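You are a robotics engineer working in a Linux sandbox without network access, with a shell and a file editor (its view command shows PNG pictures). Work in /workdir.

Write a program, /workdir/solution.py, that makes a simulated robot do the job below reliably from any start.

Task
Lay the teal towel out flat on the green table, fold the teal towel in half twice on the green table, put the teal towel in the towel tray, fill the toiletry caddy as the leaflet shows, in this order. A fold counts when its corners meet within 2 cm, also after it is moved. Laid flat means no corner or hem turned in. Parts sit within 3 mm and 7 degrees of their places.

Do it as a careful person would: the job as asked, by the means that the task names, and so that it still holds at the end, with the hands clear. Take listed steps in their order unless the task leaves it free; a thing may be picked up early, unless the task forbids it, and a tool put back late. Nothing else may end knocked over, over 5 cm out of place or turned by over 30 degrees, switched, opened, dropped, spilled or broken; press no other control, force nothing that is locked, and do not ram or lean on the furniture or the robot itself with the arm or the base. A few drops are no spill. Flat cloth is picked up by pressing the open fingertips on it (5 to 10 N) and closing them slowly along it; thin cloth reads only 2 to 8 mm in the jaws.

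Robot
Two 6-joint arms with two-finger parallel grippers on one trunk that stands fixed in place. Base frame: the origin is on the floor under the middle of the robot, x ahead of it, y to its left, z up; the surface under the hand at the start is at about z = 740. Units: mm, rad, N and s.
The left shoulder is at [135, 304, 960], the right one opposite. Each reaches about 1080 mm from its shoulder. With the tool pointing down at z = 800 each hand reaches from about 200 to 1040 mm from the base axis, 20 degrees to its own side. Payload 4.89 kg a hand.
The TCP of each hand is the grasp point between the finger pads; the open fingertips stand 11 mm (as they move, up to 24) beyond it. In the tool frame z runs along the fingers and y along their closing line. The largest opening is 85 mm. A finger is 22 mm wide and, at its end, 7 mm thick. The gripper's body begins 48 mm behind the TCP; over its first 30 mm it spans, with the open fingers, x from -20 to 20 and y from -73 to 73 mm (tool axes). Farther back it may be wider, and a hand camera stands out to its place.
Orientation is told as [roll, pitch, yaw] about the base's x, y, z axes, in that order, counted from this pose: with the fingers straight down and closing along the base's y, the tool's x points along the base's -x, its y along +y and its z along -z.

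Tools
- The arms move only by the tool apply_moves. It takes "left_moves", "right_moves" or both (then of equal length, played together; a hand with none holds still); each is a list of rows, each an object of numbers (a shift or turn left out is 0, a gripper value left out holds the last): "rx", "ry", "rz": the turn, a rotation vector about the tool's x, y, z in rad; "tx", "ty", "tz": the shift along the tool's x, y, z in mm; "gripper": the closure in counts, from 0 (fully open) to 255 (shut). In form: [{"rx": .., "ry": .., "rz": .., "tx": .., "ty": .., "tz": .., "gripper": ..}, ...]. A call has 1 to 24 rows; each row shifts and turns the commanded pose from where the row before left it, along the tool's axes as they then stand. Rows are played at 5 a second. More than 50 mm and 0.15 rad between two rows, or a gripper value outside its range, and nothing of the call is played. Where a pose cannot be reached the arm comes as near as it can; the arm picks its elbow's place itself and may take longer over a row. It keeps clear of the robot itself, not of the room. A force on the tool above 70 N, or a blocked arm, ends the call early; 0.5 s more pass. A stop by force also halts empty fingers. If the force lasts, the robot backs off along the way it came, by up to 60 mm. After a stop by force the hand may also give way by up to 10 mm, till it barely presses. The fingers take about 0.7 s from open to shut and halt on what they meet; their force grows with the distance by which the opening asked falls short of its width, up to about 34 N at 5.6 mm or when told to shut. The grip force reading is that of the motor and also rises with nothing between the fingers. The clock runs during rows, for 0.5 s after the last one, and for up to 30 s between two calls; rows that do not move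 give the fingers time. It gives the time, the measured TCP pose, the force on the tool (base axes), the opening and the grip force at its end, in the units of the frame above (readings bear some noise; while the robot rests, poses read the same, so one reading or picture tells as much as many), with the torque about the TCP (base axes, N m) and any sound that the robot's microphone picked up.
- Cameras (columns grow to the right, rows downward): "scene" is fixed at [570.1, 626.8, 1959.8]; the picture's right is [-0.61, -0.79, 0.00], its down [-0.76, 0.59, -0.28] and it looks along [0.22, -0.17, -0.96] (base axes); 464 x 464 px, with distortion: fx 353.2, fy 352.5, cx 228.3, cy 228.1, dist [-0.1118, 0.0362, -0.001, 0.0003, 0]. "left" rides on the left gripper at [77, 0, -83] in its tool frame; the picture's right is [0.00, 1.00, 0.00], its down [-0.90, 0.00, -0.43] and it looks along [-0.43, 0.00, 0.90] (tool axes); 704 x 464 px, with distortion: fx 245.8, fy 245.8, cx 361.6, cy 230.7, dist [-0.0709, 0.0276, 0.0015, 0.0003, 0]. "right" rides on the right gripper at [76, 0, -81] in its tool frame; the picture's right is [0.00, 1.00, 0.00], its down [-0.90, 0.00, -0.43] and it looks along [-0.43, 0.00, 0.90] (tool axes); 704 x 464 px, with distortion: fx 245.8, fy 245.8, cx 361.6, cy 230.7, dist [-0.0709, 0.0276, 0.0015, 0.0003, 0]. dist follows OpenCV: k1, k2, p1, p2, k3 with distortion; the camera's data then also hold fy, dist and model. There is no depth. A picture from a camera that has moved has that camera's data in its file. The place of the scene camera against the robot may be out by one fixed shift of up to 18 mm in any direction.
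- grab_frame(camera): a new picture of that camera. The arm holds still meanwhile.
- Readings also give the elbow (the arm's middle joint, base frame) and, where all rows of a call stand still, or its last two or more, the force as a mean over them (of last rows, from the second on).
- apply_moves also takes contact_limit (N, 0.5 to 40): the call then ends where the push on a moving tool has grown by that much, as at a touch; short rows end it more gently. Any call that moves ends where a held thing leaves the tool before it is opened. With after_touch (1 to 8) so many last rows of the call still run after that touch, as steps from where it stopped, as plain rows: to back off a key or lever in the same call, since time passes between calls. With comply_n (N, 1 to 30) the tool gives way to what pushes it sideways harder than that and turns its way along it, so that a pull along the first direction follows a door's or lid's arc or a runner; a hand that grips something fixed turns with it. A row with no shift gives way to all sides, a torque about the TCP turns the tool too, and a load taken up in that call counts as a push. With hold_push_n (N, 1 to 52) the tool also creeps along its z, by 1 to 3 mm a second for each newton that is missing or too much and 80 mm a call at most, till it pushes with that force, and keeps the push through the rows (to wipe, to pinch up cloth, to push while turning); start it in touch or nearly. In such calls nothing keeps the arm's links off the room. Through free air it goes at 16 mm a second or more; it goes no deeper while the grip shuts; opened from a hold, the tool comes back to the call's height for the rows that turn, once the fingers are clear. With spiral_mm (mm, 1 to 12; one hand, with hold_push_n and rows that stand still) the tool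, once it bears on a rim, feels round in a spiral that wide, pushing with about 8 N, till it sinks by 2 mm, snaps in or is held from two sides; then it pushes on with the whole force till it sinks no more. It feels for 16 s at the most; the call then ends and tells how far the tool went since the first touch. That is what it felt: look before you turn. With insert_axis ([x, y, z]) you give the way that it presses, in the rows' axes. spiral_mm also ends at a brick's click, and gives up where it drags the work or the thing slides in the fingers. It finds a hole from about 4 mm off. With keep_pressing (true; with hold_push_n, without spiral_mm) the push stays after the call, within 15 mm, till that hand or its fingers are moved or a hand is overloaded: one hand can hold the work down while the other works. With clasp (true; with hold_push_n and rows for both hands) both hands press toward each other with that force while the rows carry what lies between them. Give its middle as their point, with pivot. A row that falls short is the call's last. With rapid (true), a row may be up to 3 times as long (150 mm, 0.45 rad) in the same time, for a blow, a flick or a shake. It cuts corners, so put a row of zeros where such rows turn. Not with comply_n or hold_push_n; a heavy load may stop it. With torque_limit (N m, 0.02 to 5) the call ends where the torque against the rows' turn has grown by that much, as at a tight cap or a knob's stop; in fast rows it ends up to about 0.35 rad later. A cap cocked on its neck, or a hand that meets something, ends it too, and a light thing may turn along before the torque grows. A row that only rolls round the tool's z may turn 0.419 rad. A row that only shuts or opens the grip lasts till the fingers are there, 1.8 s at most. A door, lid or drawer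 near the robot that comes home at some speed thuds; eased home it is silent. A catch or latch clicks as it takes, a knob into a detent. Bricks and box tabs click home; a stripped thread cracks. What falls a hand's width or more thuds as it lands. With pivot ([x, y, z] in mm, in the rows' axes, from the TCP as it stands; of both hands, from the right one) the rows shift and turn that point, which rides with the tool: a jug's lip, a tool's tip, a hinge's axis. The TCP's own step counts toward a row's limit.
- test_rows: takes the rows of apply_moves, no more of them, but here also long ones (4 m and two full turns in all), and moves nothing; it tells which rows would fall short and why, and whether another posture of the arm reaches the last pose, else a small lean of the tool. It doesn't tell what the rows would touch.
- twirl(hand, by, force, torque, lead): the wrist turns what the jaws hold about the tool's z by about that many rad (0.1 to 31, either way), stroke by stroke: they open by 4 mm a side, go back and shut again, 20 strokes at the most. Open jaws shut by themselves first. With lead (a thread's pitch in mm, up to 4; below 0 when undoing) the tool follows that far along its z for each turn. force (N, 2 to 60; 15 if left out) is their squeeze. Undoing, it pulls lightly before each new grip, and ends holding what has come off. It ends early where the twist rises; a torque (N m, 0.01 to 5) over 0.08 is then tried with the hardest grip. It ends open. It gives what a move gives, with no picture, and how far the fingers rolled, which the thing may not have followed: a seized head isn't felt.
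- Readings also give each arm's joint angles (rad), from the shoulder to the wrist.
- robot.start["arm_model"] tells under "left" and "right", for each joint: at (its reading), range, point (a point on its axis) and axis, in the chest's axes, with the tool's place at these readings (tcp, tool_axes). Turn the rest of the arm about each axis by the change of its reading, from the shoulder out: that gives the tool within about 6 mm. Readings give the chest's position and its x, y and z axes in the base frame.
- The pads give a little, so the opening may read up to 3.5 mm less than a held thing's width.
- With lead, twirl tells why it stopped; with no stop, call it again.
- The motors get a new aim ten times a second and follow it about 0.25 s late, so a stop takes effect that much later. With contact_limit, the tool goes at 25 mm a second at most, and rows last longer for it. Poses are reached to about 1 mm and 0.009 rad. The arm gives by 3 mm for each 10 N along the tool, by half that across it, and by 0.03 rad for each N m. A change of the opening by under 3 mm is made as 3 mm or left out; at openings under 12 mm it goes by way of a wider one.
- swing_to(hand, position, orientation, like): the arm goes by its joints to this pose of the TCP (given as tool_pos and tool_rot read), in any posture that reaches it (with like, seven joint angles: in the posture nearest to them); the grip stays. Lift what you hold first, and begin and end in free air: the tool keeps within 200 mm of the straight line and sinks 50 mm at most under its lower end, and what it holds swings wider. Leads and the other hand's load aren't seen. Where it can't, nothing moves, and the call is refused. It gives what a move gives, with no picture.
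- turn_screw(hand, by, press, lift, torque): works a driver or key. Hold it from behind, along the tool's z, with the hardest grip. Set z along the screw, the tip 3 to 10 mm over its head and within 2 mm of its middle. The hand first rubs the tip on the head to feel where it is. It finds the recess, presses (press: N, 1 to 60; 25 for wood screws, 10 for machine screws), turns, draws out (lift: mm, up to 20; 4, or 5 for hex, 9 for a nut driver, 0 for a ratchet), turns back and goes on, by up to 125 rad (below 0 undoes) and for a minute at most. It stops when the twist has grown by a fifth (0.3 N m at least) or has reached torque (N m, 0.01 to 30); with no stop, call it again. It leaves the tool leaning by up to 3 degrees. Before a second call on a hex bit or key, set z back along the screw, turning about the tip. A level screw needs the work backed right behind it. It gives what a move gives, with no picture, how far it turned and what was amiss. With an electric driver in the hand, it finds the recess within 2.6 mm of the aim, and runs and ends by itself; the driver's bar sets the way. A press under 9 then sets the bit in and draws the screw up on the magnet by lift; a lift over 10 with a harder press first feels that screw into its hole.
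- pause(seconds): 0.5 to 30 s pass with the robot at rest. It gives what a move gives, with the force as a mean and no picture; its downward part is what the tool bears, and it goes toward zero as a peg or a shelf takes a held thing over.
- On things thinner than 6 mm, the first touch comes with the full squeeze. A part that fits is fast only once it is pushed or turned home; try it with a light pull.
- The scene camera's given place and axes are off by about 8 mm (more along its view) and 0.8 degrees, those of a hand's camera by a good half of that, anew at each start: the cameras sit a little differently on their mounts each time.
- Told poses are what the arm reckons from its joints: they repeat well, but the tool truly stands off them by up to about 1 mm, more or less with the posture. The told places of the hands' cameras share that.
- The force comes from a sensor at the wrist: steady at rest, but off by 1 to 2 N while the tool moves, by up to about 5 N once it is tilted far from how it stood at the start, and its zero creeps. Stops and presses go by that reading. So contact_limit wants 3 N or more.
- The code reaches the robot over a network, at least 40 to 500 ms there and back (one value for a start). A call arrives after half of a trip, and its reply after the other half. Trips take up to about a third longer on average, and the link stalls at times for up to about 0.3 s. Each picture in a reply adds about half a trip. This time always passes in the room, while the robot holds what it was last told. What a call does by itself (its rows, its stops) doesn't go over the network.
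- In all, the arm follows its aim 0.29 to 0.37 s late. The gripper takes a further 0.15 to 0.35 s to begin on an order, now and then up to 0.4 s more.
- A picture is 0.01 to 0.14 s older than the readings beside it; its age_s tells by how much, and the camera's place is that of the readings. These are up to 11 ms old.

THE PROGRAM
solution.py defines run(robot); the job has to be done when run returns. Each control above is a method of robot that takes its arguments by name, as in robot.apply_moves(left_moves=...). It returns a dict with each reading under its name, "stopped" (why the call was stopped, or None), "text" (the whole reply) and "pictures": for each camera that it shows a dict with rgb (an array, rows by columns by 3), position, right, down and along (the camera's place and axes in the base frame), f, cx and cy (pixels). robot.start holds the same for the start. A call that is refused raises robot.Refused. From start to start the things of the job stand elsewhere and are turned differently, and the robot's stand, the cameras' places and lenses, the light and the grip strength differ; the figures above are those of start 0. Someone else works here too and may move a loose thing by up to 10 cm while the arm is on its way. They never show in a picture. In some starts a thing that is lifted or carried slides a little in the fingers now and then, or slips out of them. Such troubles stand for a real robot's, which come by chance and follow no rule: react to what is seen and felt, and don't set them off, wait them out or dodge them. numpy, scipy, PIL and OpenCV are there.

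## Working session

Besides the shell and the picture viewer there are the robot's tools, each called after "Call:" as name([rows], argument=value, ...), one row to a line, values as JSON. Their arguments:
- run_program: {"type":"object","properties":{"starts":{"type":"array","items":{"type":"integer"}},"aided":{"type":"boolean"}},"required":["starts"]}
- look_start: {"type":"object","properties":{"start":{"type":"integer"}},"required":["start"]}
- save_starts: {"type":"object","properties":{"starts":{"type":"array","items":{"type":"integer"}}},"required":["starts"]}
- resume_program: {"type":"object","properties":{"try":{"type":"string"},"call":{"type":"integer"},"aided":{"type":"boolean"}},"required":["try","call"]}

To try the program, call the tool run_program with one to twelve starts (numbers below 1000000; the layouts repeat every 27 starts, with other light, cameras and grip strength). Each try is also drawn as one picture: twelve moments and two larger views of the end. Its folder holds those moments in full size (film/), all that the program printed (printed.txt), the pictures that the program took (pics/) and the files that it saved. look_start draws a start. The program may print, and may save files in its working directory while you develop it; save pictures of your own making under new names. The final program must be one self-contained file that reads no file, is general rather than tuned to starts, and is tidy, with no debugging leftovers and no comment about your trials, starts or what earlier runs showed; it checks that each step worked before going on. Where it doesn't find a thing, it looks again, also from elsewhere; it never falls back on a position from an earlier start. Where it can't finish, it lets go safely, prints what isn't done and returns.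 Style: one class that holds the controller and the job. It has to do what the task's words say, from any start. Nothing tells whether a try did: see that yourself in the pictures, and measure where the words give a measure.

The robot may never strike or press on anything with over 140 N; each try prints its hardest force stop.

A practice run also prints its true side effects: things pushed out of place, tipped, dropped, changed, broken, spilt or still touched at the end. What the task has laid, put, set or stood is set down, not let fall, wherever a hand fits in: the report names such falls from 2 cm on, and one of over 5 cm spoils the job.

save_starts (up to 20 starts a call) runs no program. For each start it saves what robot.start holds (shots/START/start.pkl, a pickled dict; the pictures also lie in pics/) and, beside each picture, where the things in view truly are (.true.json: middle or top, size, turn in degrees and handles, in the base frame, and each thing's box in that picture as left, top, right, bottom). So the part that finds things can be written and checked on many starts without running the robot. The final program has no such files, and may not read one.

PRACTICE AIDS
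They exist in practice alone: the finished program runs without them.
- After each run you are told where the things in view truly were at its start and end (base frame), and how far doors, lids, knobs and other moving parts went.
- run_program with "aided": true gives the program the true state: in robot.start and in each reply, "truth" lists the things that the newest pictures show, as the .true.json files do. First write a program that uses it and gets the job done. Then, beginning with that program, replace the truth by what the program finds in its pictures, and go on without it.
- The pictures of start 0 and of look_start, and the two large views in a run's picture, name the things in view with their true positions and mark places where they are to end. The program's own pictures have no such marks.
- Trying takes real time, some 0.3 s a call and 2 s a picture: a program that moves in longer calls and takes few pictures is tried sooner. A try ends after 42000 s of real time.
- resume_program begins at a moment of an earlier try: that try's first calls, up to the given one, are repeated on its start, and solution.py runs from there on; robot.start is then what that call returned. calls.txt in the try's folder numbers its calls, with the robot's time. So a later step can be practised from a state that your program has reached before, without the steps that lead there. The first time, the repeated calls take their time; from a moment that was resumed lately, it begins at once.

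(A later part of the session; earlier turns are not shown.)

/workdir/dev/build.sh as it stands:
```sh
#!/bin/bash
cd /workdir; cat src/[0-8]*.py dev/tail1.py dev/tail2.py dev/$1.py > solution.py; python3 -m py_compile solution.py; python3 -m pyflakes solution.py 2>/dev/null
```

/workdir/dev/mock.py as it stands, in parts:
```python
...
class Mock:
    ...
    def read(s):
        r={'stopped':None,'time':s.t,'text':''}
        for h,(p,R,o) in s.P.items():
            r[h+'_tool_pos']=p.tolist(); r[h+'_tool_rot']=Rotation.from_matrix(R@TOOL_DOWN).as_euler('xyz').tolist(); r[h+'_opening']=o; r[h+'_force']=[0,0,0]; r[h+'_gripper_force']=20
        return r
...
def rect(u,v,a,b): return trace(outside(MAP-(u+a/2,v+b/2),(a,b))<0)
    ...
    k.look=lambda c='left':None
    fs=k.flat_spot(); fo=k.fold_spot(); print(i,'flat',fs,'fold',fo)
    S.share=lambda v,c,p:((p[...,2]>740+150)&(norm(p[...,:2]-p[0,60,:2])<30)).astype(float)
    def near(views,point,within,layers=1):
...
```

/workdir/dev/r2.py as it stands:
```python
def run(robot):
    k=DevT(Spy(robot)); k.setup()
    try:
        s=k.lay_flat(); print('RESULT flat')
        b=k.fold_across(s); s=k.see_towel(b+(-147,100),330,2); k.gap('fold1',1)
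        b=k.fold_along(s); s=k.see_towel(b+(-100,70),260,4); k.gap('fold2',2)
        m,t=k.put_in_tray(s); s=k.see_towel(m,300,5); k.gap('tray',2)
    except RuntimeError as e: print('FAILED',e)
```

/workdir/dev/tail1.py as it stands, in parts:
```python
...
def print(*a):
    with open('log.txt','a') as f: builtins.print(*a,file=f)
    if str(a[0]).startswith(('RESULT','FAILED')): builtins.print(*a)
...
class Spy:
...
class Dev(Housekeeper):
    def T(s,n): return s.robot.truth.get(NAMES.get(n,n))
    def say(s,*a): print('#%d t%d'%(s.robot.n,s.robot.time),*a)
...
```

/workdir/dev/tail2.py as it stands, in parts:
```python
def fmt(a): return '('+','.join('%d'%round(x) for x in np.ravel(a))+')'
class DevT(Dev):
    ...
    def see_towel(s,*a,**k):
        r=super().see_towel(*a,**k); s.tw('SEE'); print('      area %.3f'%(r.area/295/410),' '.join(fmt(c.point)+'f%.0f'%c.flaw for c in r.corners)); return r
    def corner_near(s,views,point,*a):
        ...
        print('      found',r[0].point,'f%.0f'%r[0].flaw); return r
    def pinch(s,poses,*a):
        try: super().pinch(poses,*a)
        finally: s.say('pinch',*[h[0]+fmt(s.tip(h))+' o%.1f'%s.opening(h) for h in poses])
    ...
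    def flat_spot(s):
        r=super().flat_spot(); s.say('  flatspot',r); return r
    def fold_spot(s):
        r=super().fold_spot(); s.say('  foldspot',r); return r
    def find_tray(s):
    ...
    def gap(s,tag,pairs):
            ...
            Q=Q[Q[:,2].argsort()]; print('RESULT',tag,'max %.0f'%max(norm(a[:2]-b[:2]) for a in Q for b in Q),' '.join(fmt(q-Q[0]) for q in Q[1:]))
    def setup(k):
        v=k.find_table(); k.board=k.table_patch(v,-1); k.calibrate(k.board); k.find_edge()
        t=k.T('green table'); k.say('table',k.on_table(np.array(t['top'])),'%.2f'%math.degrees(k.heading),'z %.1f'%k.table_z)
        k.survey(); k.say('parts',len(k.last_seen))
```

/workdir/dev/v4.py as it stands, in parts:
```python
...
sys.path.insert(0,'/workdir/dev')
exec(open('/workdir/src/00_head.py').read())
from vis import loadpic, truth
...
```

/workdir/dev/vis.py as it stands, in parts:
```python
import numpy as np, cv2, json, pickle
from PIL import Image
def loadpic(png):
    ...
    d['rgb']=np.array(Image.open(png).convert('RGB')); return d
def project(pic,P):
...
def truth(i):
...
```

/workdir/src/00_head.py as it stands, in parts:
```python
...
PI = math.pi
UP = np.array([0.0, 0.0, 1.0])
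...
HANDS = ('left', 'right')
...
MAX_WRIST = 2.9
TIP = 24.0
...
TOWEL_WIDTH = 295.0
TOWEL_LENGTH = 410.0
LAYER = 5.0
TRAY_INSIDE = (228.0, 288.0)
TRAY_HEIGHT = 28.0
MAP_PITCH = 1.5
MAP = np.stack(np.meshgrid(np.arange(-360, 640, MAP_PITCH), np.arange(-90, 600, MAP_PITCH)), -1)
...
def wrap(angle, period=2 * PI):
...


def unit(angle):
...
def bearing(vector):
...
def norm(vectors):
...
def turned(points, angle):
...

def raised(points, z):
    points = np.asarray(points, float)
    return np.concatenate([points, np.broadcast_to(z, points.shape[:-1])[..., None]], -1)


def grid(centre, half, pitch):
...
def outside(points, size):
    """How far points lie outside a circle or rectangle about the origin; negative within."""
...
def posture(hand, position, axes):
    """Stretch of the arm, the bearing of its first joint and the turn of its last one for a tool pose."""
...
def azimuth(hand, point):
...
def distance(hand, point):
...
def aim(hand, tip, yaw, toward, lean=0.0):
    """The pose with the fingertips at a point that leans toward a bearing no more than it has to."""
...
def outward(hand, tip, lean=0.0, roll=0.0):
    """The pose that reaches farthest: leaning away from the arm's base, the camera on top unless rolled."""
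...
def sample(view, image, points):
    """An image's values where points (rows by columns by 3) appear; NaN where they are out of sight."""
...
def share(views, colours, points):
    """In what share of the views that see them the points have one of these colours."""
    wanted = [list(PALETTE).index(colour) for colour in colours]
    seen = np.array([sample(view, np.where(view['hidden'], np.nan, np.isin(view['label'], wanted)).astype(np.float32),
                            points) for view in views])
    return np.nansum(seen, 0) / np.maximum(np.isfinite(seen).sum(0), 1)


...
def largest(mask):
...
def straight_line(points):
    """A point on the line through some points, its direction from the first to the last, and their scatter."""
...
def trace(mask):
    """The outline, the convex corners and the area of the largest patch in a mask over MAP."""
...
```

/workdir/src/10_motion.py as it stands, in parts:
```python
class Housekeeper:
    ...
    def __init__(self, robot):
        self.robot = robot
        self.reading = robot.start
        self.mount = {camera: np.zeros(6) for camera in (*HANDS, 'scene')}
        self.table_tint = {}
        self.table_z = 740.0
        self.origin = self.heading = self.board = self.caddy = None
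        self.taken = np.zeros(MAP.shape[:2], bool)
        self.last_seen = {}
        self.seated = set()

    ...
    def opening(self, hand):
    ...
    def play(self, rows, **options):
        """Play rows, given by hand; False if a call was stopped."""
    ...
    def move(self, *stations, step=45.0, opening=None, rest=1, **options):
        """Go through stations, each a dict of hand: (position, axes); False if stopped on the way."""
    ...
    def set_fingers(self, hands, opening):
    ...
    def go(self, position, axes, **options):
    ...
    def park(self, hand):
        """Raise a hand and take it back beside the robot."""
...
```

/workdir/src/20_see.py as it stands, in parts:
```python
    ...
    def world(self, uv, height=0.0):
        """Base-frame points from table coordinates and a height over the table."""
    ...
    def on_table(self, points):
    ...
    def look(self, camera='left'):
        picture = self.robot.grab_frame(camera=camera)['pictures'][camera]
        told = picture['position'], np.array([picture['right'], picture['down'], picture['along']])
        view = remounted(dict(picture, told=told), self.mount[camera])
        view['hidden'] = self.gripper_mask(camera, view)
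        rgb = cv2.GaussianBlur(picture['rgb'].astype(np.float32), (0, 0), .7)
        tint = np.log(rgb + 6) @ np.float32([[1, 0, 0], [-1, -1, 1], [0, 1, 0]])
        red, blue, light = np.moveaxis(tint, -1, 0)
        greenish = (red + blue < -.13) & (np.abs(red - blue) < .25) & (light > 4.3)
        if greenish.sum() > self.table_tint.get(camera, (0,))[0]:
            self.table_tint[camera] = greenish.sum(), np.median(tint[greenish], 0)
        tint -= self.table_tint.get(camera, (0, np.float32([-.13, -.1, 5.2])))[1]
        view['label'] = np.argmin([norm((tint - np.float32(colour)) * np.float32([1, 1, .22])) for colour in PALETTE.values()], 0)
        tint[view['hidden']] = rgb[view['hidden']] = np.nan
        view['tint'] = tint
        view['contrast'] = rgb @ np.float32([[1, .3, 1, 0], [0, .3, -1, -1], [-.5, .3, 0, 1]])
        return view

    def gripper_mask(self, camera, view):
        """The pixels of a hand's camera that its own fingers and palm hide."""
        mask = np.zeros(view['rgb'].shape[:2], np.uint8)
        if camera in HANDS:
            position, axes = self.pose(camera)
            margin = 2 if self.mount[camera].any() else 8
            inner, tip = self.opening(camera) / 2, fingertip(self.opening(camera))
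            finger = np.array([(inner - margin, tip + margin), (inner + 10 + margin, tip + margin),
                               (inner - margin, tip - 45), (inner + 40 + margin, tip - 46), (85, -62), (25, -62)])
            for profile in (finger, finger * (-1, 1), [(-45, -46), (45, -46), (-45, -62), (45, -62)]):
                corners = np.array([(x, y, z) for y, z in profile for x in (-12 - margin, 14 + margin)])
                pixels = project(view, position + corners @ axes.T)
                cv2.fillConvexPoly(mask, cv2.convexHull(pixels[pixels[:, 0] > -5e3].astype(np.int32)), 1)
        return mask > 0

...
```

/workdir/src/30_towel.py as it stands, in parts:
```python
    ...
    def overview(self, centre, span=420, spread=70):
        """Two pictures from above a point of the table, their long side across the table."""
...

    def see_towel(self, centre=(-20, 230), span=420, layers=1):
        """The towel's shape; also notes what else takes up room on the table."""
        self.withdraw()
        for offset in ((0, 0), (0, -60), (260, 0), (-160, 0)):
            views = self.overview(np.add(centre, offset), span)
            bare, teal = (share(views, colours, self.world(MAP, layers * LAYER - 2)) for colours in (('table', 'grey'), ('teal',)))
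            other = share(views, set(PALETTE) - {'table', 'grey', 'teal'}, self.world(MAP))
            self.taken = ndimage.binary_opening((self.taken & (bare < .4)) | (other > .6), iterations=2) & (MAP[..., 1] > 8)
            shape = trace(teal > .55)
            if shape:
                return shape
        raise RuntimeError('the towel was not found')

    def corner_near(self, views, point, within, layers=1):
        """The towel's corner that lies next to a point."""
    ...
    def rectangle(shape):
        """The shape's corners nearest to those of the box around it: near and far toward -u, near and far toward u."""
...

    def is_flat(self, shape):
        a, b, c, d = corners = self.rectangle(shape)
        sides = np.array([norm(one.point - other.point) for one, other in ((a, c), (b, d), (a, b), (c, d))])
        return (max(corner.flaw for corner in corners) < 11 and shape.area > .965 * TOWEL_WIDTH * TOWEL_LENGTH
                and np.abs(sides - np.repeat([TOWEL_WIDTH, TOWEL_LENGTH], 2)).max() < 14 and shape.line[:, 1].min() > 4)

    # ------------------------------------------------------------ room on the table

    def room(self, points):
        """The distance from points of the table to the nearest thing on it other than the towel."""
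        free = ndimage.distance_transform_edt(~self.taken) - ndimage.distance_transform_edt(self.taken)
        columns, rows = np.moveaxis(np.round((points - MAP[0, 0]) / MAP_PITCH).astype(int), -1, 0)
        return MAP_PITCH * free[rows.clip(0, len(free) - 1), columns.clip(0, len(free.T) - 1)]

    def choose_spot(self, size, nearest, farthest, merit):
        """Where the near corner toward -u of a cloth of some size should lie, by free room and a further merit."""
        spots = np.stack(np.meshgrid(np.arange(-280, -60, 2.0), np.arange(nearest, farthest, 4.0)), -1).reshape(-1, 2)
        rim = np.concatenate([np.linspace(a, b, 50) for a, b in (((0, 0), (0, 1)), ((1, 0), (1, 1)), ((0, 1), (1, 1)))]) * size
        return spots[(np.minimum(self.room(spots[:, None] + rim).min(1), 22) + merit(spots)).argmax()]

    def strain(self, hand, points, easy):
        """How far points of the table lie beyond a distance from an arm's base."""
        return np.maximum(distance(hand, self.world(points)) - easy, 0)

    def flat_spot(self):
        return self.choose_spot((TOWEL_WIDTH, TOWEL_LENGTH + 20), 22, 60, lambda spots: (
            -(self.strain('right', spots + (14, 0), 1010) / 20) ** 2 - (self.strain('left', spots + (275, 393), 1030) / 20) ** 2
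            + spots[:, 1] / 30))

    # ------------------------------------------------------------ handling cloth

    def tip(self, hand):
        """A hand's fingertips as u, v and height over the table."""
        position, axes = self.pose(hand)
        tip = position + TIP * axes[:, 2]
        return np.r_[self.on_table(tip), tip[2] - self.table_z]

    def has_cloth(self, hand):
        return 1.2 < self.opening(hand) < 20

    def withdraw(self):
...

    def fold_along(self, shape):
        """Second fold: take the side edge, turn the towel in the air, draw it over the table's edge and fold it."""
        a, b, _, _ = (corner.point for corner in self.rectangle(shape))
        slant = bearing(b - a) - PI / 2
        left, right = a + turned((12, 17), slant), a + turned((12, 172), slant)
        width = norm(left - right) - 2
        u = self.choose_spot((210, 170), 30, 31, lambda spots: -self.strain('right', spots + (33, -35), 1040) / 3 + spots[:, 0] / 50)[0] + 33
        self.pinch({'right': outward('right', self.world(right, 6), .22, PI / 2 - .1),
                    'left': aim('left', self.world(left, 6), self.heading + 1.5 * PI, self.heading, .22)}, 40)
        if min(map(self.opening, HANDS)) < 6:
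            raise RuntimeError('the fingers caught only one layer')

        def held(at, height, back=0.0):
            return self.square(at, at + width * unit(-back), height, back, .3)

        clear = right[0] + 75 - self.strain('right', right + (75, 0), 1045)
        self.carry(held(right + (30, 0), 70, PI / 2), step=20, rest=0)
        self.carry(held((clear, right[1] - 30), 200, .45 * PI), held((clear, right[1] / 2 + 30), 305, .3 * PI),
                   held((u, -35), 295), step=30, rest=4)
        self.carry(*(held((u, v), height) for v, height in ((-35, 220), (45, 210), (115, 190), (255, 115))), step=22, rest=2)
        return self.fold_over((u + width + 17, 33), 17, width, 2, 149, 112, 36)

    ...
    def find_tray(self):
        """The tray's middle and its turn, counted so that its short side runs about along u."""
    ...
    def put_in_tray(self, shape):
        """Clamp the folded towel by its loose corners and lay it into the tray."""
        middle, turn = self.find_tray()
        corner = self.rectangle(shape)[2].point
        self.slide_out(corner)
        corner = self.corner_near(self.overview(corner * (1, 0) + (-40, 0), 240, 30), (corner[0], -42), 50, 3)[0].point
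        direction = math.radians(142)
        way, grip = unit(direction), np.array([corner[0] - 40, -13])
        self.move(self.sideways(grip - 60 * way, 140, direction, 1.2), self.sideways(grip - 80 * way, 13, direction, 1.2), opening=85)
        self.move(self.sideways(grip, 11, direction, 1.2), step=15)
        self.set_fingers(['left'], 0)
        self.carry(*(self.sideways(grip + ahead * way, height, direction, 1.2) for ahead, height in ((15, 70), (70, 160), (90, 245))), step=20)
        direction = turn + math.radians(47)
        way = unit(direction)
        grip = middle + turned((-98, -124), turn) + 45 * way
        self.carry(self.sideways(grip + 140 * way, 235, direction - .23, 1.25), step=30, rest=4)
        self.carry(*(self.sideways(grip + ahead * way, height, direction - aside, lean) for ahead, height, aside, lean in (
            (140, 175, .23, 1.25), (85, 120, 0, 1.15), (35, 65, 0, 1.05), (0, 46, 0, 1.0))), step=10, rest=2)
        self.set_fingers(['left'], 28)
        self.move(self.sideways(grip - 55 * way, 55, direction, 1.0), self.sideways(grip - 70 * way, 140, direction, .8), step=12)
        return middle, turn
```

```bash
cd /workdir && python3 - <<'E'
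import re
p='src/20_see.py'; s=open(p).read()
a=s.index("        red, blue, light = np.moveaxis"); b=s.index("        view['label']")
s=s[:a]+"        tint -= self.table_tint(camera, view, tint)\n"+s[b:]
s=s.replace('''    def gripper_mask(''','''    def table_tint(self, camera, view, tint):
        """The commonest greenish tint at the table's height, from the camera's widest view so far."""
        seen = sample(view, tint, raised(grid((900, 200), 1100, 30), self.table_z)).reshape(-1, 3)
        seen = seen[(seen[:, 0] + seen[:, 1] < -.07) & (np.abs(seen[:, 0] - seen[:, 1]) < .4) & (seen[:, 2] > 4.6)]
        alike = norm(seen[:, None, :2] - seen[:, :2]) < .035
        if len(seen) and alike.sum(1).max() > self.tints[camera][0]:
            self.tints[camera] = alike.sum(1).max(), np.median(seen[alike[alike.sum(1).argmax()]], 0)
        return self.tints[camera][1]

    def gripper_mask(''')
open(p,'w').write(s)
p='src/10_motion.py'; s=open(p).read()
s=s.replace("        self.table_tint = {}\n","        self.tints = dict.fromkeys(self.mount, (0, np.float32([-.13, -.1, 5.2])))\n")
s=s.replace("self.origin = self.heading = self.board = self.caddy = None","self.origin = self.heading = self.board = self.caddy = self.loose_corner = None")
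open(p,'w').write(s)
p='src/00_head.py'; s=open(p).read()
s=s.replace('''LAYER = 5.0
''','''LAYER = 5.0
INSET = 16.0
''')
s=s.replace('''def raised(points, z):''','''def placed(spot, points):
    """Points given in the axes of a spot (x, y, turn), in the axes that the spot is given in."""
    return spot[:2] + turned(points, spot[2])


def raised(points, z):''')
open(p,'w').write(s)

p='src/30_towel.py'; s=open(p).read()
a=s.index("    def is_flat(self, shape):"); b=s.index("    def fold_along(self, shape):")
new='''    def is_flat(self, shape):
        a, b, c, d = corners = self.rectangle(shape)
        sides = np.array([norm(one.point - other.point) for one, other in ((a, c), (b, d), (a, b), (c, d))])
        return (max(corner.flaw for corner in corners) < 13 and shape.area > .965 * TOWEL_WIDTH * TOWEL_LENGTH
                and np.abs(sides - np.repeat([TOWEL_WIDTH, TOWEL_LENGTH], 2)).max() < 14
                and shape.line[:, 1].min() > 2 and self.room(shape.line).min() > -6)

    @staticmethod
    def is_folded(shape, size):
        """Whether the outline is a full rectangle of this size; a layer that is out of place enlarges it."""
        sides = np.sort(cv2.minAreaRect(shape.line.astype(np.float32))[1])
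        return bool(np.all(np.abs(sides - np.sort(size)) < 12)) and shape.area > .9 * sides.prod()

    # ------------------------------------------------------------ room on the table

    def room(self, points):
        """The distance from points of the table to the nearest thing on it other than the towel."""
        free = ndimage.distance_transform_edt(~self.taken) - ndimage.distance_transform_edt(self.taken)
        columns, rows = np.moveaxis(np.round((points - MAP[0, 0]) / MAP_PITCH).astype(int), -1, 0)
        return MAP_PITCH * free[rows.clip(0, len(free) - 1), columns.clip(0, len(free.T) - 1)]

    def choose_spot(self, size, nearest, farthest, merit):
        """Where to draw a cloth of some size onto the table, by free room and by merit(at).

        The spot is its near corner toward -u and its turn; at(x, y) gives a point of the cloth for all spots.
        """
        u, v, turn = (axis.ravel() for axis in np.meshgrid(
            np.arange(-260, -60, 3.0), np.arange(nearest, farthest, 6.0), np.linspace(-.12, .12, 9)))
        corners = np.c_[u, v + size[0] * np.maximum(-turn, 0)]

        def at(x, y):
            return corners + x * unit(turn) + y * unit(turn + PI / 2)

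        rim = [at(x, y) for x in (0, size[0]) for y in np.arange(size[1], -farthest, -12)]
        rim += [at(x, size[1]) for x in np.arange(0, size[0], 20)]
        best = (np.minimum(self.room(np.array(rim)).min(0), 24) + merit(at) - 50 * np.abs(turn)).argmax()
        return np.r_[corners[best], turn[best]]

    def strain(self, hand, points, easy):
        """How far points of the table lie beyond a distance from an arm's base."""
        return np.maximum(distance(hand, self.world(points)) - easy, 0)

    def flat_spot(self):
        return self.choose_spot((TOWEL_WIDTH, TOWEL_LENGTH + 8), 28, 50, lambda at: (
            at(0, 0)[:, 1] / 30 - (self.strain('right', at(INSET, 0), 990) / 20) ** 2
            - (self.strain('left', at(TOWEL_WIDTH - INSET, 385), 1020) / 20) ** 2))

    def fold_spot(self):
        """Where to make the first fold, so that the hands have room to take its side edge for the second."""
        tall = np.array([self.on_table(pose) for pose, _ in self.last_seen.values() if pose[2] > self.table_z + 45] + [(0, 1e4)])

        def merit(at):
            gaps = np.min([outside(tall - at(-20, y)[:, None], (110, 70)).min(1) for y in (17, 172)], 0) - 15
            return (2 * np.minimum(gaps, 14) - 2 * self.strain('right', at(12, 172), 968)
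                    - self.strain('left', at(280, 285), 1030) / 2 - np.abs(at(0, 0)[:, 1] - 100) / 100)

        return self.choose_spot((TOWEL_WIDTH + 6, 240), 36, 240, merit)

    # ------------------------------------------------------------ handling cloth

    def tip(self, hand):
        """A hand's fingertips as u, v and height over the table."""
        position, axes = self.pose(hand)
        tip = position + TIP * axes[:, 2]
        return np.r_[self.on_table(tip), tip[2] - self.table_z]

    def has_cloth(self, hand):
        return 1.2 < self.opening(hand) < 20

    def square(self, right, left, height, back=0.0, lean=.2):
        """Both hands at two points, closing across the table, or turned back from that by an angle."""
        tip = self.world(left, height)
        for more in np.arange(0, .6, .02):
            pose = aim('left', tip, self.heading + PI + back + more, azimuth('left', tip))
            if -MAX_WRIST < posture('left', *pose)[2] < 1:
                break
        return {'right': outward('right', self.world(right, height), lean, back * .94), 'left': pose}

    def withdraw(self):
        """Take the empty right hand out of the way."""
        u, v, height = self.tip('right')
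        if u > -330 and not self.has_cloth('right'):
            self.move({'right': outward('right', self.world((u - 20, v), max(height, 170)), .3)},
                      {'right': outward('right', self.world((-400, 250), 280), .5)}, rest=0)

    def carry(self, *stations, **options):
        if not self.move(*stations, **options) or not all(map(self.has_cloth, stations[0])):
            raise RuntimeError('the towel slipped from the fingers')

    def pinch(self, poses, opening=35, corner=None, layers=1):
        """Pinch up cloth at poses, given by hand, whose fingertips are on the table, if a corner is still there."""
        def lifted(height):
            return {hand: (position + (height + 11 * norm(axes[:2, 2])) * UP, axes) for hand, (position, axes) in poses.items()}

        self.move(lifted(130), opening=opening, rest=2)
        if corner is not None:
            self.corner_near([self.look()], corner, 9, layers)
        self.move(lifted(30), step=30)
        for hand in poses:
            self.move({hand: lifted(-6)[hand]}, step=5, contact_limit=4, rest=0)
        closing = [{'gripper': round(count)} for count in (*np.linspace((85 - opening) * 3, 210, 5), 255)]
        self.play({hand: closing + [{}] * 3 for hand in poses}, hold_push_n=7)
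        if not all(map(self.has_cloth, poses)):
            raise RuntimeError('the fingers did not catch the towel')

    def let_go(self, hands, opening=45):
        self.set_fingers(hands, opening)
        self.shift(hands, 90 * UP, step=25, rest=0)

    def put_down(self):
        """Lay whatever cloth the hands hold along the free lane, and let go."""
        hands = [hand for hand in HANDS if self.has_cloth(hand)]
        if all(self.tip(hand)[2] < 35 for hand in hands):
            hands = []
        for hand in HANDS:
            if hand not in hands:
                self.set_fingers([hand], 45)
                self.shift([hand], max(150 - self.tip(hand)[2], 0) * UP, step=25, rest=0)
        if hands == ['right']:
            self.park('left')
        self.withdraw()
        if hands:
            width = min(norm(self.tip('left') - self.tip('right')), 200) * (len(hands) - 1)
            u = self.flat_spot()[0] + (TOWEL_WIDTH - width) / 2
            u -= self.strain('right', (u, 140), 1030) * ('right' in hands)
            start, height = self.tip(hands[0])[1], self.tip(hands[0])[2]
            path = [self.square((u, v), (u + width, v), z) for v, z in ((start, max(height, 200)), (140, 550), (160, 400), (370, 30))]
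            self.move(*({hand: station[hand] for hand in hands} for station in path), step=25)
            self.loose_corner = self.tip(hands[0])[:2]
            self.let_go(hands)

    def take_end(self, right, left):
        """Pinch up the two corners of the near end; gives the distance between the hands."""
        end = np.r_[right, bearing(left - right)]
        grips = placed(end, [(INSET, 10), (norm(left - right) - INSET, 10)])
        self.pinch(self.square(*grips, 0, -end[2], 0), corner=left)
        self.carry(self.square(*grips + (0, 25), 80, -end[2]), self.square(*grips + (0, 10), 280, -end[2]), step=35, rest=0)
        return norm(grips[1] - grips[0]) - 1

    def drape(self, spot, width, stretch=False):
        """Hang the towel beyond the near edge and start drawing it over that edge toward a spot.

        Gives held(y, height): the hands' poses that keep it straight, y counted from the spot.
        """
        def held(y, height):
            grips = placed(spot, [(TOWEL_WIDTH - INSET - width, y + lead), (TOWEL_WIDTH - INSET, y)])
            return self.square(*grips, height, -spot[2])

        lead, edge = 0, -placed(spot, (TOWEL_WIDTH / 2, 0))[1]
        self.carry(held(edge - 60, 425), step=30, rest=2)
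        if stretch:
            width = 285
            self.move({'right': held(edge - 60, 425)['right']}, step=5, contact_limit=3.5)
            width = norm(self.tip('left') - self.tip('right')) - 6
        self.carry(*(held(edge + y, height) for y, height in ((-50, 380), (-45, 260), (15, 165), (215, 105))), step=30, rest=2)
        across = np.arange(TOWEL_WIDTH - 90, TOWEL_WIDTH + 60)
        points = placed(spot, np.stack(np.meshgrid(across, edge + np.arange(25, 45, 4)), -1))
        covered = share([self.look()], ['teal'], self.world(points, 10)).mean(0) > .5
        if covered.any():
            lead = np.clip(width * (across[covered].max() - TOWEL_WIDTH) / 200, -45, 45)
        return held

    # ------------------------------------------------------------ laying the towel flat

    def free_end(self, shape):
        """The right and the left corner of a short edge that faces the robot within reach, if there is one."""
        ends = []
        for right, left in itertools.permutations(shape.corners, 2):
            edge = left.point - right.point
            if (shape.area > .6 * TOWEL_WIDTH * TOWEL_LENGTH and -25 < norm(edge) - TOWEL_WIDTH < 15 and edge[0] > .85 * norm(edge)
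                    and max(left.flaw, right.flaw) < 14 and (left.inward + right.inward)[1] > 1 and min(left.point[1], right.point[1]) > 1
                    and not self.strain('right', right.point, 1050) and not self.strain('left', left.point, 960)):
                ends.append((left.flaw + right.flaw, len(ends), (right.point, left.point)))
        return min(ends)[2] if ends else None

    def spread(self, width, stretch=False):
        """Draw the towel that both hands hold by a short edge out over the table, and let go."""
        held = self.drape(self.flat_spot(), width, stretch)
        self.carry(held(340, 55), held(386, 12), step=25, rest=2)
        self.let_go(HANDS, 35)

    def open_out(self, shape, depth):
        """Find a short edge by way of a diagonal, and lay the towel out from it.

        The lowest point of a hanging towel is a corner. With two opposite corners held apart, the other two
        hang free and can be laid on the table. If the towel did not hang by a corner, only one is laid open.
        """
        centre, options = shape.line.mean(0), [(1e3, 0, shape.line.mean(0))]
        for corner in shape.corners:
            lengthwise = corner.inward @ unit(self.heading - azimuth('left', self.world(corner.point)))
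            point = corner.point + (depth + 14 * lengthwise ** 2) * corner.inward
            if self.room(point) > 22 and point[1] > 20 and not self.strain('left', point, 1060):
                known = self.loose_corner is not None and norm(corner.point - self.loose_corner) < 50
                options.append((corner.flaw - 20 * known, len(options), point))
        self.loose_corner = None
        self.pinch({'left': outward('left', self.world(min(options)[2]))})
        u = self.flat_spot()[0] + 35
        hang = np.array([u + 100.0, 200])
        hang[0] -= self.strain('right', hang, 1040)
        self.carry(*({'left': outward('left', self.world(*station))}
                     for station in ((self.tip('left')[:2], 110), ((centre + hang) / 2, 380), (hang, 520), (hang, 640))), step=30)
        self.take_tail(hang)
        along, across, end = unit(-.35), unit(PI / 2 - .35), np.array([u, 360])
        width = norm(self.tip('left') - self.tip('right')) - 8

        def held(back, height):
            return {hand: outward(hand, self.world(end - back * across + offset * along, height), lean)
                    for hand, offset, lean in (('right', 0, .8), ('left', width, 0))}

        self.carry(held(250, 380), step=25, rest=6)
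        self.carry(held(250, 290), held(200, 230), held(70, 115), held(0, 55), step=25)
        if width < 425:
            self.loose_corner = end
            return self.let_go(HANDS)
        self.let_go(['left'])
        self.take_flap(end + (35, -205))

    def take_tail(self, hang):
        """With the right hand, take the lowest corner of the towel that hangs from the left."""
        ahead = raised(unit(azimuth('right', self.world(hang))), 0)
        aside = np.cross(UP, ahead)
        sideways, heights = np.meshgrid(np.arange(-160, 161, 1.5), np.arange(50, 440, 1.5))
        points = self.world(hang) + heights[..., None] * UP + sideways[..., None] * aside
        for _ in range(3):
            rays = []
            for side in (-60, 60):
                self.move({'right': outward('right', self.world(hang, 260) - 230 * ahead + side * aside, 1.45)}, opening=85, rest=5)
                view = self.look('right')
                cloth = largest(ndimage.binary_opening(share([view], ['teal'], points) > .5))
                if not cloth.any():
                    raise RuntimeError('the hanging towel was not found')
                rays.append((view['position'], points[cloth & (heights < heights[cloth].min() + 6)].mean(0) - view['position']))
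            (a, from_a), (b, from_b) = rays
            spans = np.linalg.lstsq(np.c_[from_a, -from_b], b - a, rcond=None)[0].clip(.75, 1.25)
            tail = (a + spans[0] * from_a + b + spans[1] * from_b) / 2 + 17 * UP
            self.move({'right': outward('right', tail - 80 * ahead + 15 * UP, 1.25)},
                      {'right': outward('right', tail + 16 * ahead - 3 * UP, 1.25)}, step=25)
            self.set_fingers(['right'], 0)
            if self.has_cloth('right'):
                return
        raise RuntimeError("the towel's lowest corner was not caught")

    def take_flap(self, expected):
        """With the left hand, take the corner that shares a short edge with the right hand's; then spread the towel."""
        corner, _ = self.corner_near(self.overview(expected + (40, -20), 300, 40), expected, 90)
        turn = bearing(corner.inward) - PI / 4
        right, left = self.tip('right')[:2], corner.point + turned((10, INSET), turn)
        self.pinch({'left': self.square(right, left, 0, PI / 2 - turn)['left']})
        width = min(norm(left - right), 225)

        def held(at, height, back):
            return self.square(at, at + width * unit(-back), height, back, .3)

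        self.carry({'left': self.square(right, left, 70, PI / 2 - turn)['left'], 'right': self.pose('right')},
                   held(right + (20, -10), 200, .42 * PI), held(right + (25, -70), 380, .2 * PI),
                   held(right + (20, -220), 460, 0), step=30, rest=0)
        self.spread(width, stretch=True)

    # ------------------------------------------------------------ folding

    def fold_over(self, expected, inset, width, layers, start, reach, end_height):
        """The towel's lower edge lies on the table: bring the held edge back over it in an arc, and let go."""
        corner, shape = self.corner_near([self.look()], expected, 60, layers)
        along = turned(corner.inward, PI / 4)
        offsets = (shape.line - corner.point) @ np.c_[along, turned(along, -PI / 2)]
        edge = shape.line[(offsets[:, 0] > 10) & (offsets[:, 0] < width) & (np.abs(offsets[:, 1]) < 20)]
        along = straight_line(edge[edge[:, 0].argsort()[::-1]])[1]
        left = corner.point + inset * along
        extra = end_height - 24
        arc = ((-15, reach - 10 + extra / 2), (.35 * reach, .88 * reach + extra / 2), (.68 * reach, .63 * reach + .7 * extra),
               (.865 * reach, .3 * reach + .55 * end_height), (.96 * reach, end_height))
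        self.carry(*(self.square(left + width * along + shift, left + shift, height, -bearing(-along))
                     for shift, height in (((start - back) * turned(along, -PI / 2), height) for back, height in arc)), step=20, rest=2)
        self.let_go(HANDS)
        return corner.point

    def fold_across(self, end):
        """First fold: take the near corners, draw the towel over the table's edge and bring them back onto its far end."""
        spot = self.fold_spot()
        width = self.take_end(*end)
        held = self.drape(spot, width)
        self.carry(held(285, 200), held(250, 175), held(215, 165), step=25, rest=2)
        return self.fold_over(placed(spot, (TOWEL_WIDTH, 0)), 13, width, 1, 196, 169, 24)

'''
s=s[:a]+new+s[b:]
s=s.replace("""        u = self.choose_spot((210, 170), 30, 31, lambda spots: -self.strain('right', spots + (33, -35), 1040) / 3 + spots[:, 0] / 50)[0] + 33
""","""        u = self.choose_spot((210, 170), 30, 31, lambda at: (
            -self.strain('right', at(33, -65), 1030) / 3 - np.abs(at(0, 0)[:, 0] + 140) / 50 - np.abs(at(0, 99) - at(0, 0))[:, 0] * 9))[0] + 33
""")
s=s.replace("self.heading, .22)}, 40)","self.heading, .22)}, 40, a, 2)")
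open(p,'w').write(s)
E
cat > src/35_job.py <<'E'

    # ------------------------------------------------------------ the towel's part of the job

    def lies_in_tray(self, shape):
        middle, turn = self.tray
        return outside(turned(shape.line - middle, -turn), TRAY_INSIDE).max() < 6

    def do_towel(self, rounds=24):
        """Look at the towel and take the step that its state calls for, till it lies folded in the tray."""
        folds, lays, mishaps = 0, 0, 0
        for _ in range(rounds):
            shape = self.see_towel(*self.towel_view)
            self.towel_view = WHOLE_LANE
            if folds and not self.is_folded(shape, FOLDED_SIZES[folds]):
                shape = self.see_towel(shape.line.mean(0), 420, 2 * folds)
                if not self.is_folded(shape, FOLDED_SIZES[folds]):
                    folds = 0
                    continue
            if folds == 2 and self.tray and self.lies_in_tray(shape):
                return
            end = self.free_end(shape)
            try:
                if folds == 2:
                    self.put_in_tray(shape)
                    self.towel_view = self.tray[0], 300, 5
                elif folds == 1:
                    self.towel_view, folds = (self.fold_along(shape) + (-100, 70), 260, 4), 2
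                elif end and self.is_flat(shape):
                    self.towel_view, folds, lays = (self.fold_across(end) + (-147, 100), 330, 2), 1, 0
                elif end and lays < 3:
                    lays += 1
                    self.spread(self.take_end(*end))
                else:
                    lays = 0
                    self.open_out(shape, INSET + 6 * (mishaps % 3))
            except RuntimeError as mishap:
                print(mishap)
                mishaps += 1
                self.put_down()
        raise RuntimeError('the towel does not lie folded in its tray')
E
python3 - <<'E'
p='/workdir/src/00_head.py'; s=open(p).read()
s=s.replace("TRAY_INSIDE =","FOLDED_SIZES = {1: (300.0, 203.0), 2: (207.0, 148.0)}\nWHOLE_LANE = (-20, 230), 420, 1\nTRAY_INSIDE =")
open(p,'w').write(s)
p='/workdir/src/10_motion.py'; s=open(p).read()
s=s.replace("self.caddy = self.loose_corner = None","self.caddy = self.tray = self.loose_corner = None\n        self.towel_view = WHOLE_LANE")
open(p,'w').write(s)
p='/workdir/src/30_towel.py'; s=open(p).read()
s=s.replace("def see_towel(self, centre=(-20, 230), span=420, layers=1):","def see_towel(self, centre, span, layers):")
s=s.replace("        middle, turn = self.find_tray()\n","        middle, turn = self.tray = self.find_tray()\n").replace(", step=12)\n        return middle, turn\n",", step=12)\n")
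open(p,'w').write(s)
p='/workdir/dev/tail2.py'; s=open(p).read()
s=s.replace("""print('      area %.3f'%(r.area/295/410),""","""print('      area %.3f'%(r.area/295/410),'box',fmt(np.sort(cv2.minAreaRect(r.line.astype(np.float32))[1])),'room %d'%s.room(r.line).min(),""")
s=s.replace("""    def pinch(s,poses,*a):
        try: super().pinch(poses,*a)""","""    def pinch(s,poses,*a,**k):
        try: super().pinch(poses,*a,**k)""")
s=s.replace("""r=super().flat_spot(); s.say('  flatspot',r)""","""r=super().flat_spot(); s.say('  flatspot',r*[1,1,57.3])""").replace("'  foldspot',r)","'  foldspot',r*[1,1,57.3])")
s=s.replace("""    def setup(k):""","""    def drape(s,*a):
        h=super().drape(*a); s.say('  drape',{n:np.round(c.cell_contents,1).tolist() for n,c in zip(h.__code__.co_freevars,h.__closure__) if n in('lead','width')}); return h
    def is_flat(s,shape):
        r=super().is_flat(shape)
        if r: print('RESULT flat t%d'%s.robot.time)
        return r
    def is_folded(s,shape,size):
        r=super().is_folded(shape,size); s.gap('fold%d %s box%s t%d'%(1+(size[0]<250),r,fmt(np.sort(cv2.minAreaRect(shape.line.astype(np.float32))[1])),s.robot.time),1+(size[0]<250)); return r
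    def setup(k):""")
open(p,'w').write(s)
open('/workdir/dev/r2.py','w').write('''def run(robot):
    k=DevT(Spy(robot)); k.setup()
    try: k.do_towel(7); print('RESULT done')
    except RuntimeError as e: print('FAILED',e)
''')
p='/workdir/dev/mock.py'; s=open(p).read()
a=s.index("    S.share=")
s=s[:a]+'''    views=[]
    k.look=lambda c='left':{'position':k.pose(c)[0]+k.pose(c)[1]@(77,0,-83)}
    S.share=lambda v,c,p:((p[...,2]>740+150)&(norm(p[...,:2]-p[0,len(p[0])//2,:2])<30)).astype(float)
    def near(views,point,within,layers=1):
        if within==90: s=rect(point[0],point[1],200,100); return k.rectangle(s)[0],s
        s=rect(point[0]-200,point[1],200,100); return k.rectangle(s)[2],s
    k.corner_near=near
    t=T['towel tray inside']; k.find_tray=lambda:(k.overview(np.array((300,210)),380) and k.on_table(np.array(t['top'])),math.radians(wrap(45-t['yaw'],180)))
    def srect(sp,a,b): return trace(outside(turned(MAP-placed(sp,(a/2,b/2)),-sp[2]),(a,b))<0)
    k.overview(np.array((-20,230)))
    k.open_out(rect(-80,125,200,150),16); k.withdraw(); k.overview(np.array((-20,230)))
    s=srect(fs,295,410); e=k.free_end(s); k.spread(k.take_end(*e)); k.withdraw(); k.overview(np.array((-20,230)))
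    print('   room',k.room(s.line).min(),k.room(srect(fo,295,205).line).min()); assert k.is_flat(s)
    b=k.fold_across(e); k.withdraw(); k.overview(b+(-147,100),330)
    b=k.fold_along(srect(fo,295,205)); k.withdraw(); k.overview(b+(-100,70),260)
    k.put_in_tray(rect(b[0]-205,b[1],205,147)); k.overview(k.tray[0],300)
    k.pinch({'left':outward('left',k.world((0,200)))}); k.go(*outward('left',k.world((-80,200),640))); k.put_down()
    print('   time',int(k.robot.t))
'''
s=s.replace("print(i,'flat',fs,'fold',fo)","print(i,'flat',fs*[1,1,57.3],'fold',fo*[1,1,57.3])")
open(p,'w').write(s)
E
dev/build.sh r2; python3 dev/mock.py 0 1 2 5 12 15 16 21 22 9
```

```text
0 flat [-197.   46.    0.] fold [-200.  108.    0.]
   reach right 556 -2.99 [('take_tail', 825), ('open_out', 800)] [-363.  295.] 262
   room 24.0 21.0
   time 311
1 flat [-209.   46.    0.] fold [-212.  108.    0.]
   room 12.0 9.0
   time 301
2 flat [-197.   28.    0.] fold [-137.    36.     3.4]
   reach right 512 -2.97 [('take_tail', 825), ('open_out', 800)] [-319.  245.] 262
   room 24.0 30.0
   time 297
5 flat [-203.   28.    0.] fold [-203.   36.    0.]
   reach right 506 -2.97 [('take_tail', 825), ('open_out', 800)] [-325.  245.] 262
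   room 18.0 18.0
   time 295
12 flat [-167.   28.    0.] fold [-146.   36.    0.]
   reach right 539 -2.98 [('take_tail', 825), ('open_out', 800)] [-287.  258.] 262
   room 9.0 38.242646351945886
   time 298
15 flat [-176.   28.    0.] fold [-176.   36.    0.]
   reach right 534 -2.98 [('take_tail', 825), ('open_out', 800)] [-298.  246.] 262
   room 10.5 45.62071897723665
   time 296
16 flat [-197.   28.    0.] fold [-173.   66.    0.]
   reach right 512 -2.97 [('take_tail', 825), ('open_out', 800)] [-319.  245.] 262
   room 24.0 40.5
   time 299
21 flat [-206.   46.    0.] fold [-209.  108.    0.]
   reach right 499 -2.97 [('take_tail', 825), ('open_out', 800)] [-326.  258.] 262
   room 13.5 12.0
   time 297
22 flat [-167.    81.4   -6.9] fold [-209.   114.1   -3.4]
   reach right 556 -2.99 [('take_tail', 825), ('open_out', 800)] [-363.  295.] 262
   room 21.47673159491453 -21.840329667841555
   time 315
9 flat [-197.   46.    0.] fold [-197.  108.    0.]
   reach right 556 -2.99 [('take_tail', 825), ('open_out', 800)] [-316.  271.] 262
   room 24.0 24.0
   time 307
```

```bash
cd /workdir && python3 - <<'E'
p='src/30_towel.py'; s=open(p).read()
s=s.replace("def choose_spot(self, size, nearest, farthest, merit):","def choose_spot(self, size, nearest, farthest, merit, turns=np.linspace(-.12, .12, 9)):")
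s=s.replace("""        u, v, turn = (axis.ravel() for axis in np.meshgrid(
            np.arange(-260, -60, 3.0), np.arange(nearest, farthest, 6.0), np.linspace(-.12, .12, 9)))
""","""        u, v, turn = (axis.ravel() for axis in np.meshgrid(np.arange(-260, -60, 3.0), np.arange(nearest, farthest, 6.0), turns))
""")
s=s.replace("""        best = (np.minimum(self.room(np.array(rim)).min(0), 24) + merit(at) - 50 * np.abs(turn)).argmax()
""","""        room = self.room(np.array(rim)).min(0)
        best = (np.minimum(room, 24) + 6 * np.minimum(room - 7, 0) + merit(at) - 50 * np.abs(turn)).argmax()
""")
s=s.replace(""" - np.abs(at(0, 0)[:, 0] + 140) / 50 - np.abs(at(0, 99) - at(0, 0))[:, 0] * 9))[0] + 33""",""" - np.abs(at(0, 0)[:, 0] + 140) / 50), [0])[0] + 33""")
s=s.replace("side * aside, 1.45)}","side * aside, 1.45, .2)}")
open(p,'w').write(s)
E
dev/build.sh r2; python3 dev/mock.py 0 22 12 | grep -v time
```

```text
0 flat [-197.   46.    0.] fold [-200.  108.    0.]
   room 24.0 21.0
22 flat [-167.    81.4   -6.9] fold [-185.   108.1   -6.9]
   room 21.47673159491453 15.660459763365825
12 flat [-167.   28.    0.] fold [-146.   36.    0.]
   room 9.0 38.242646351945886
```

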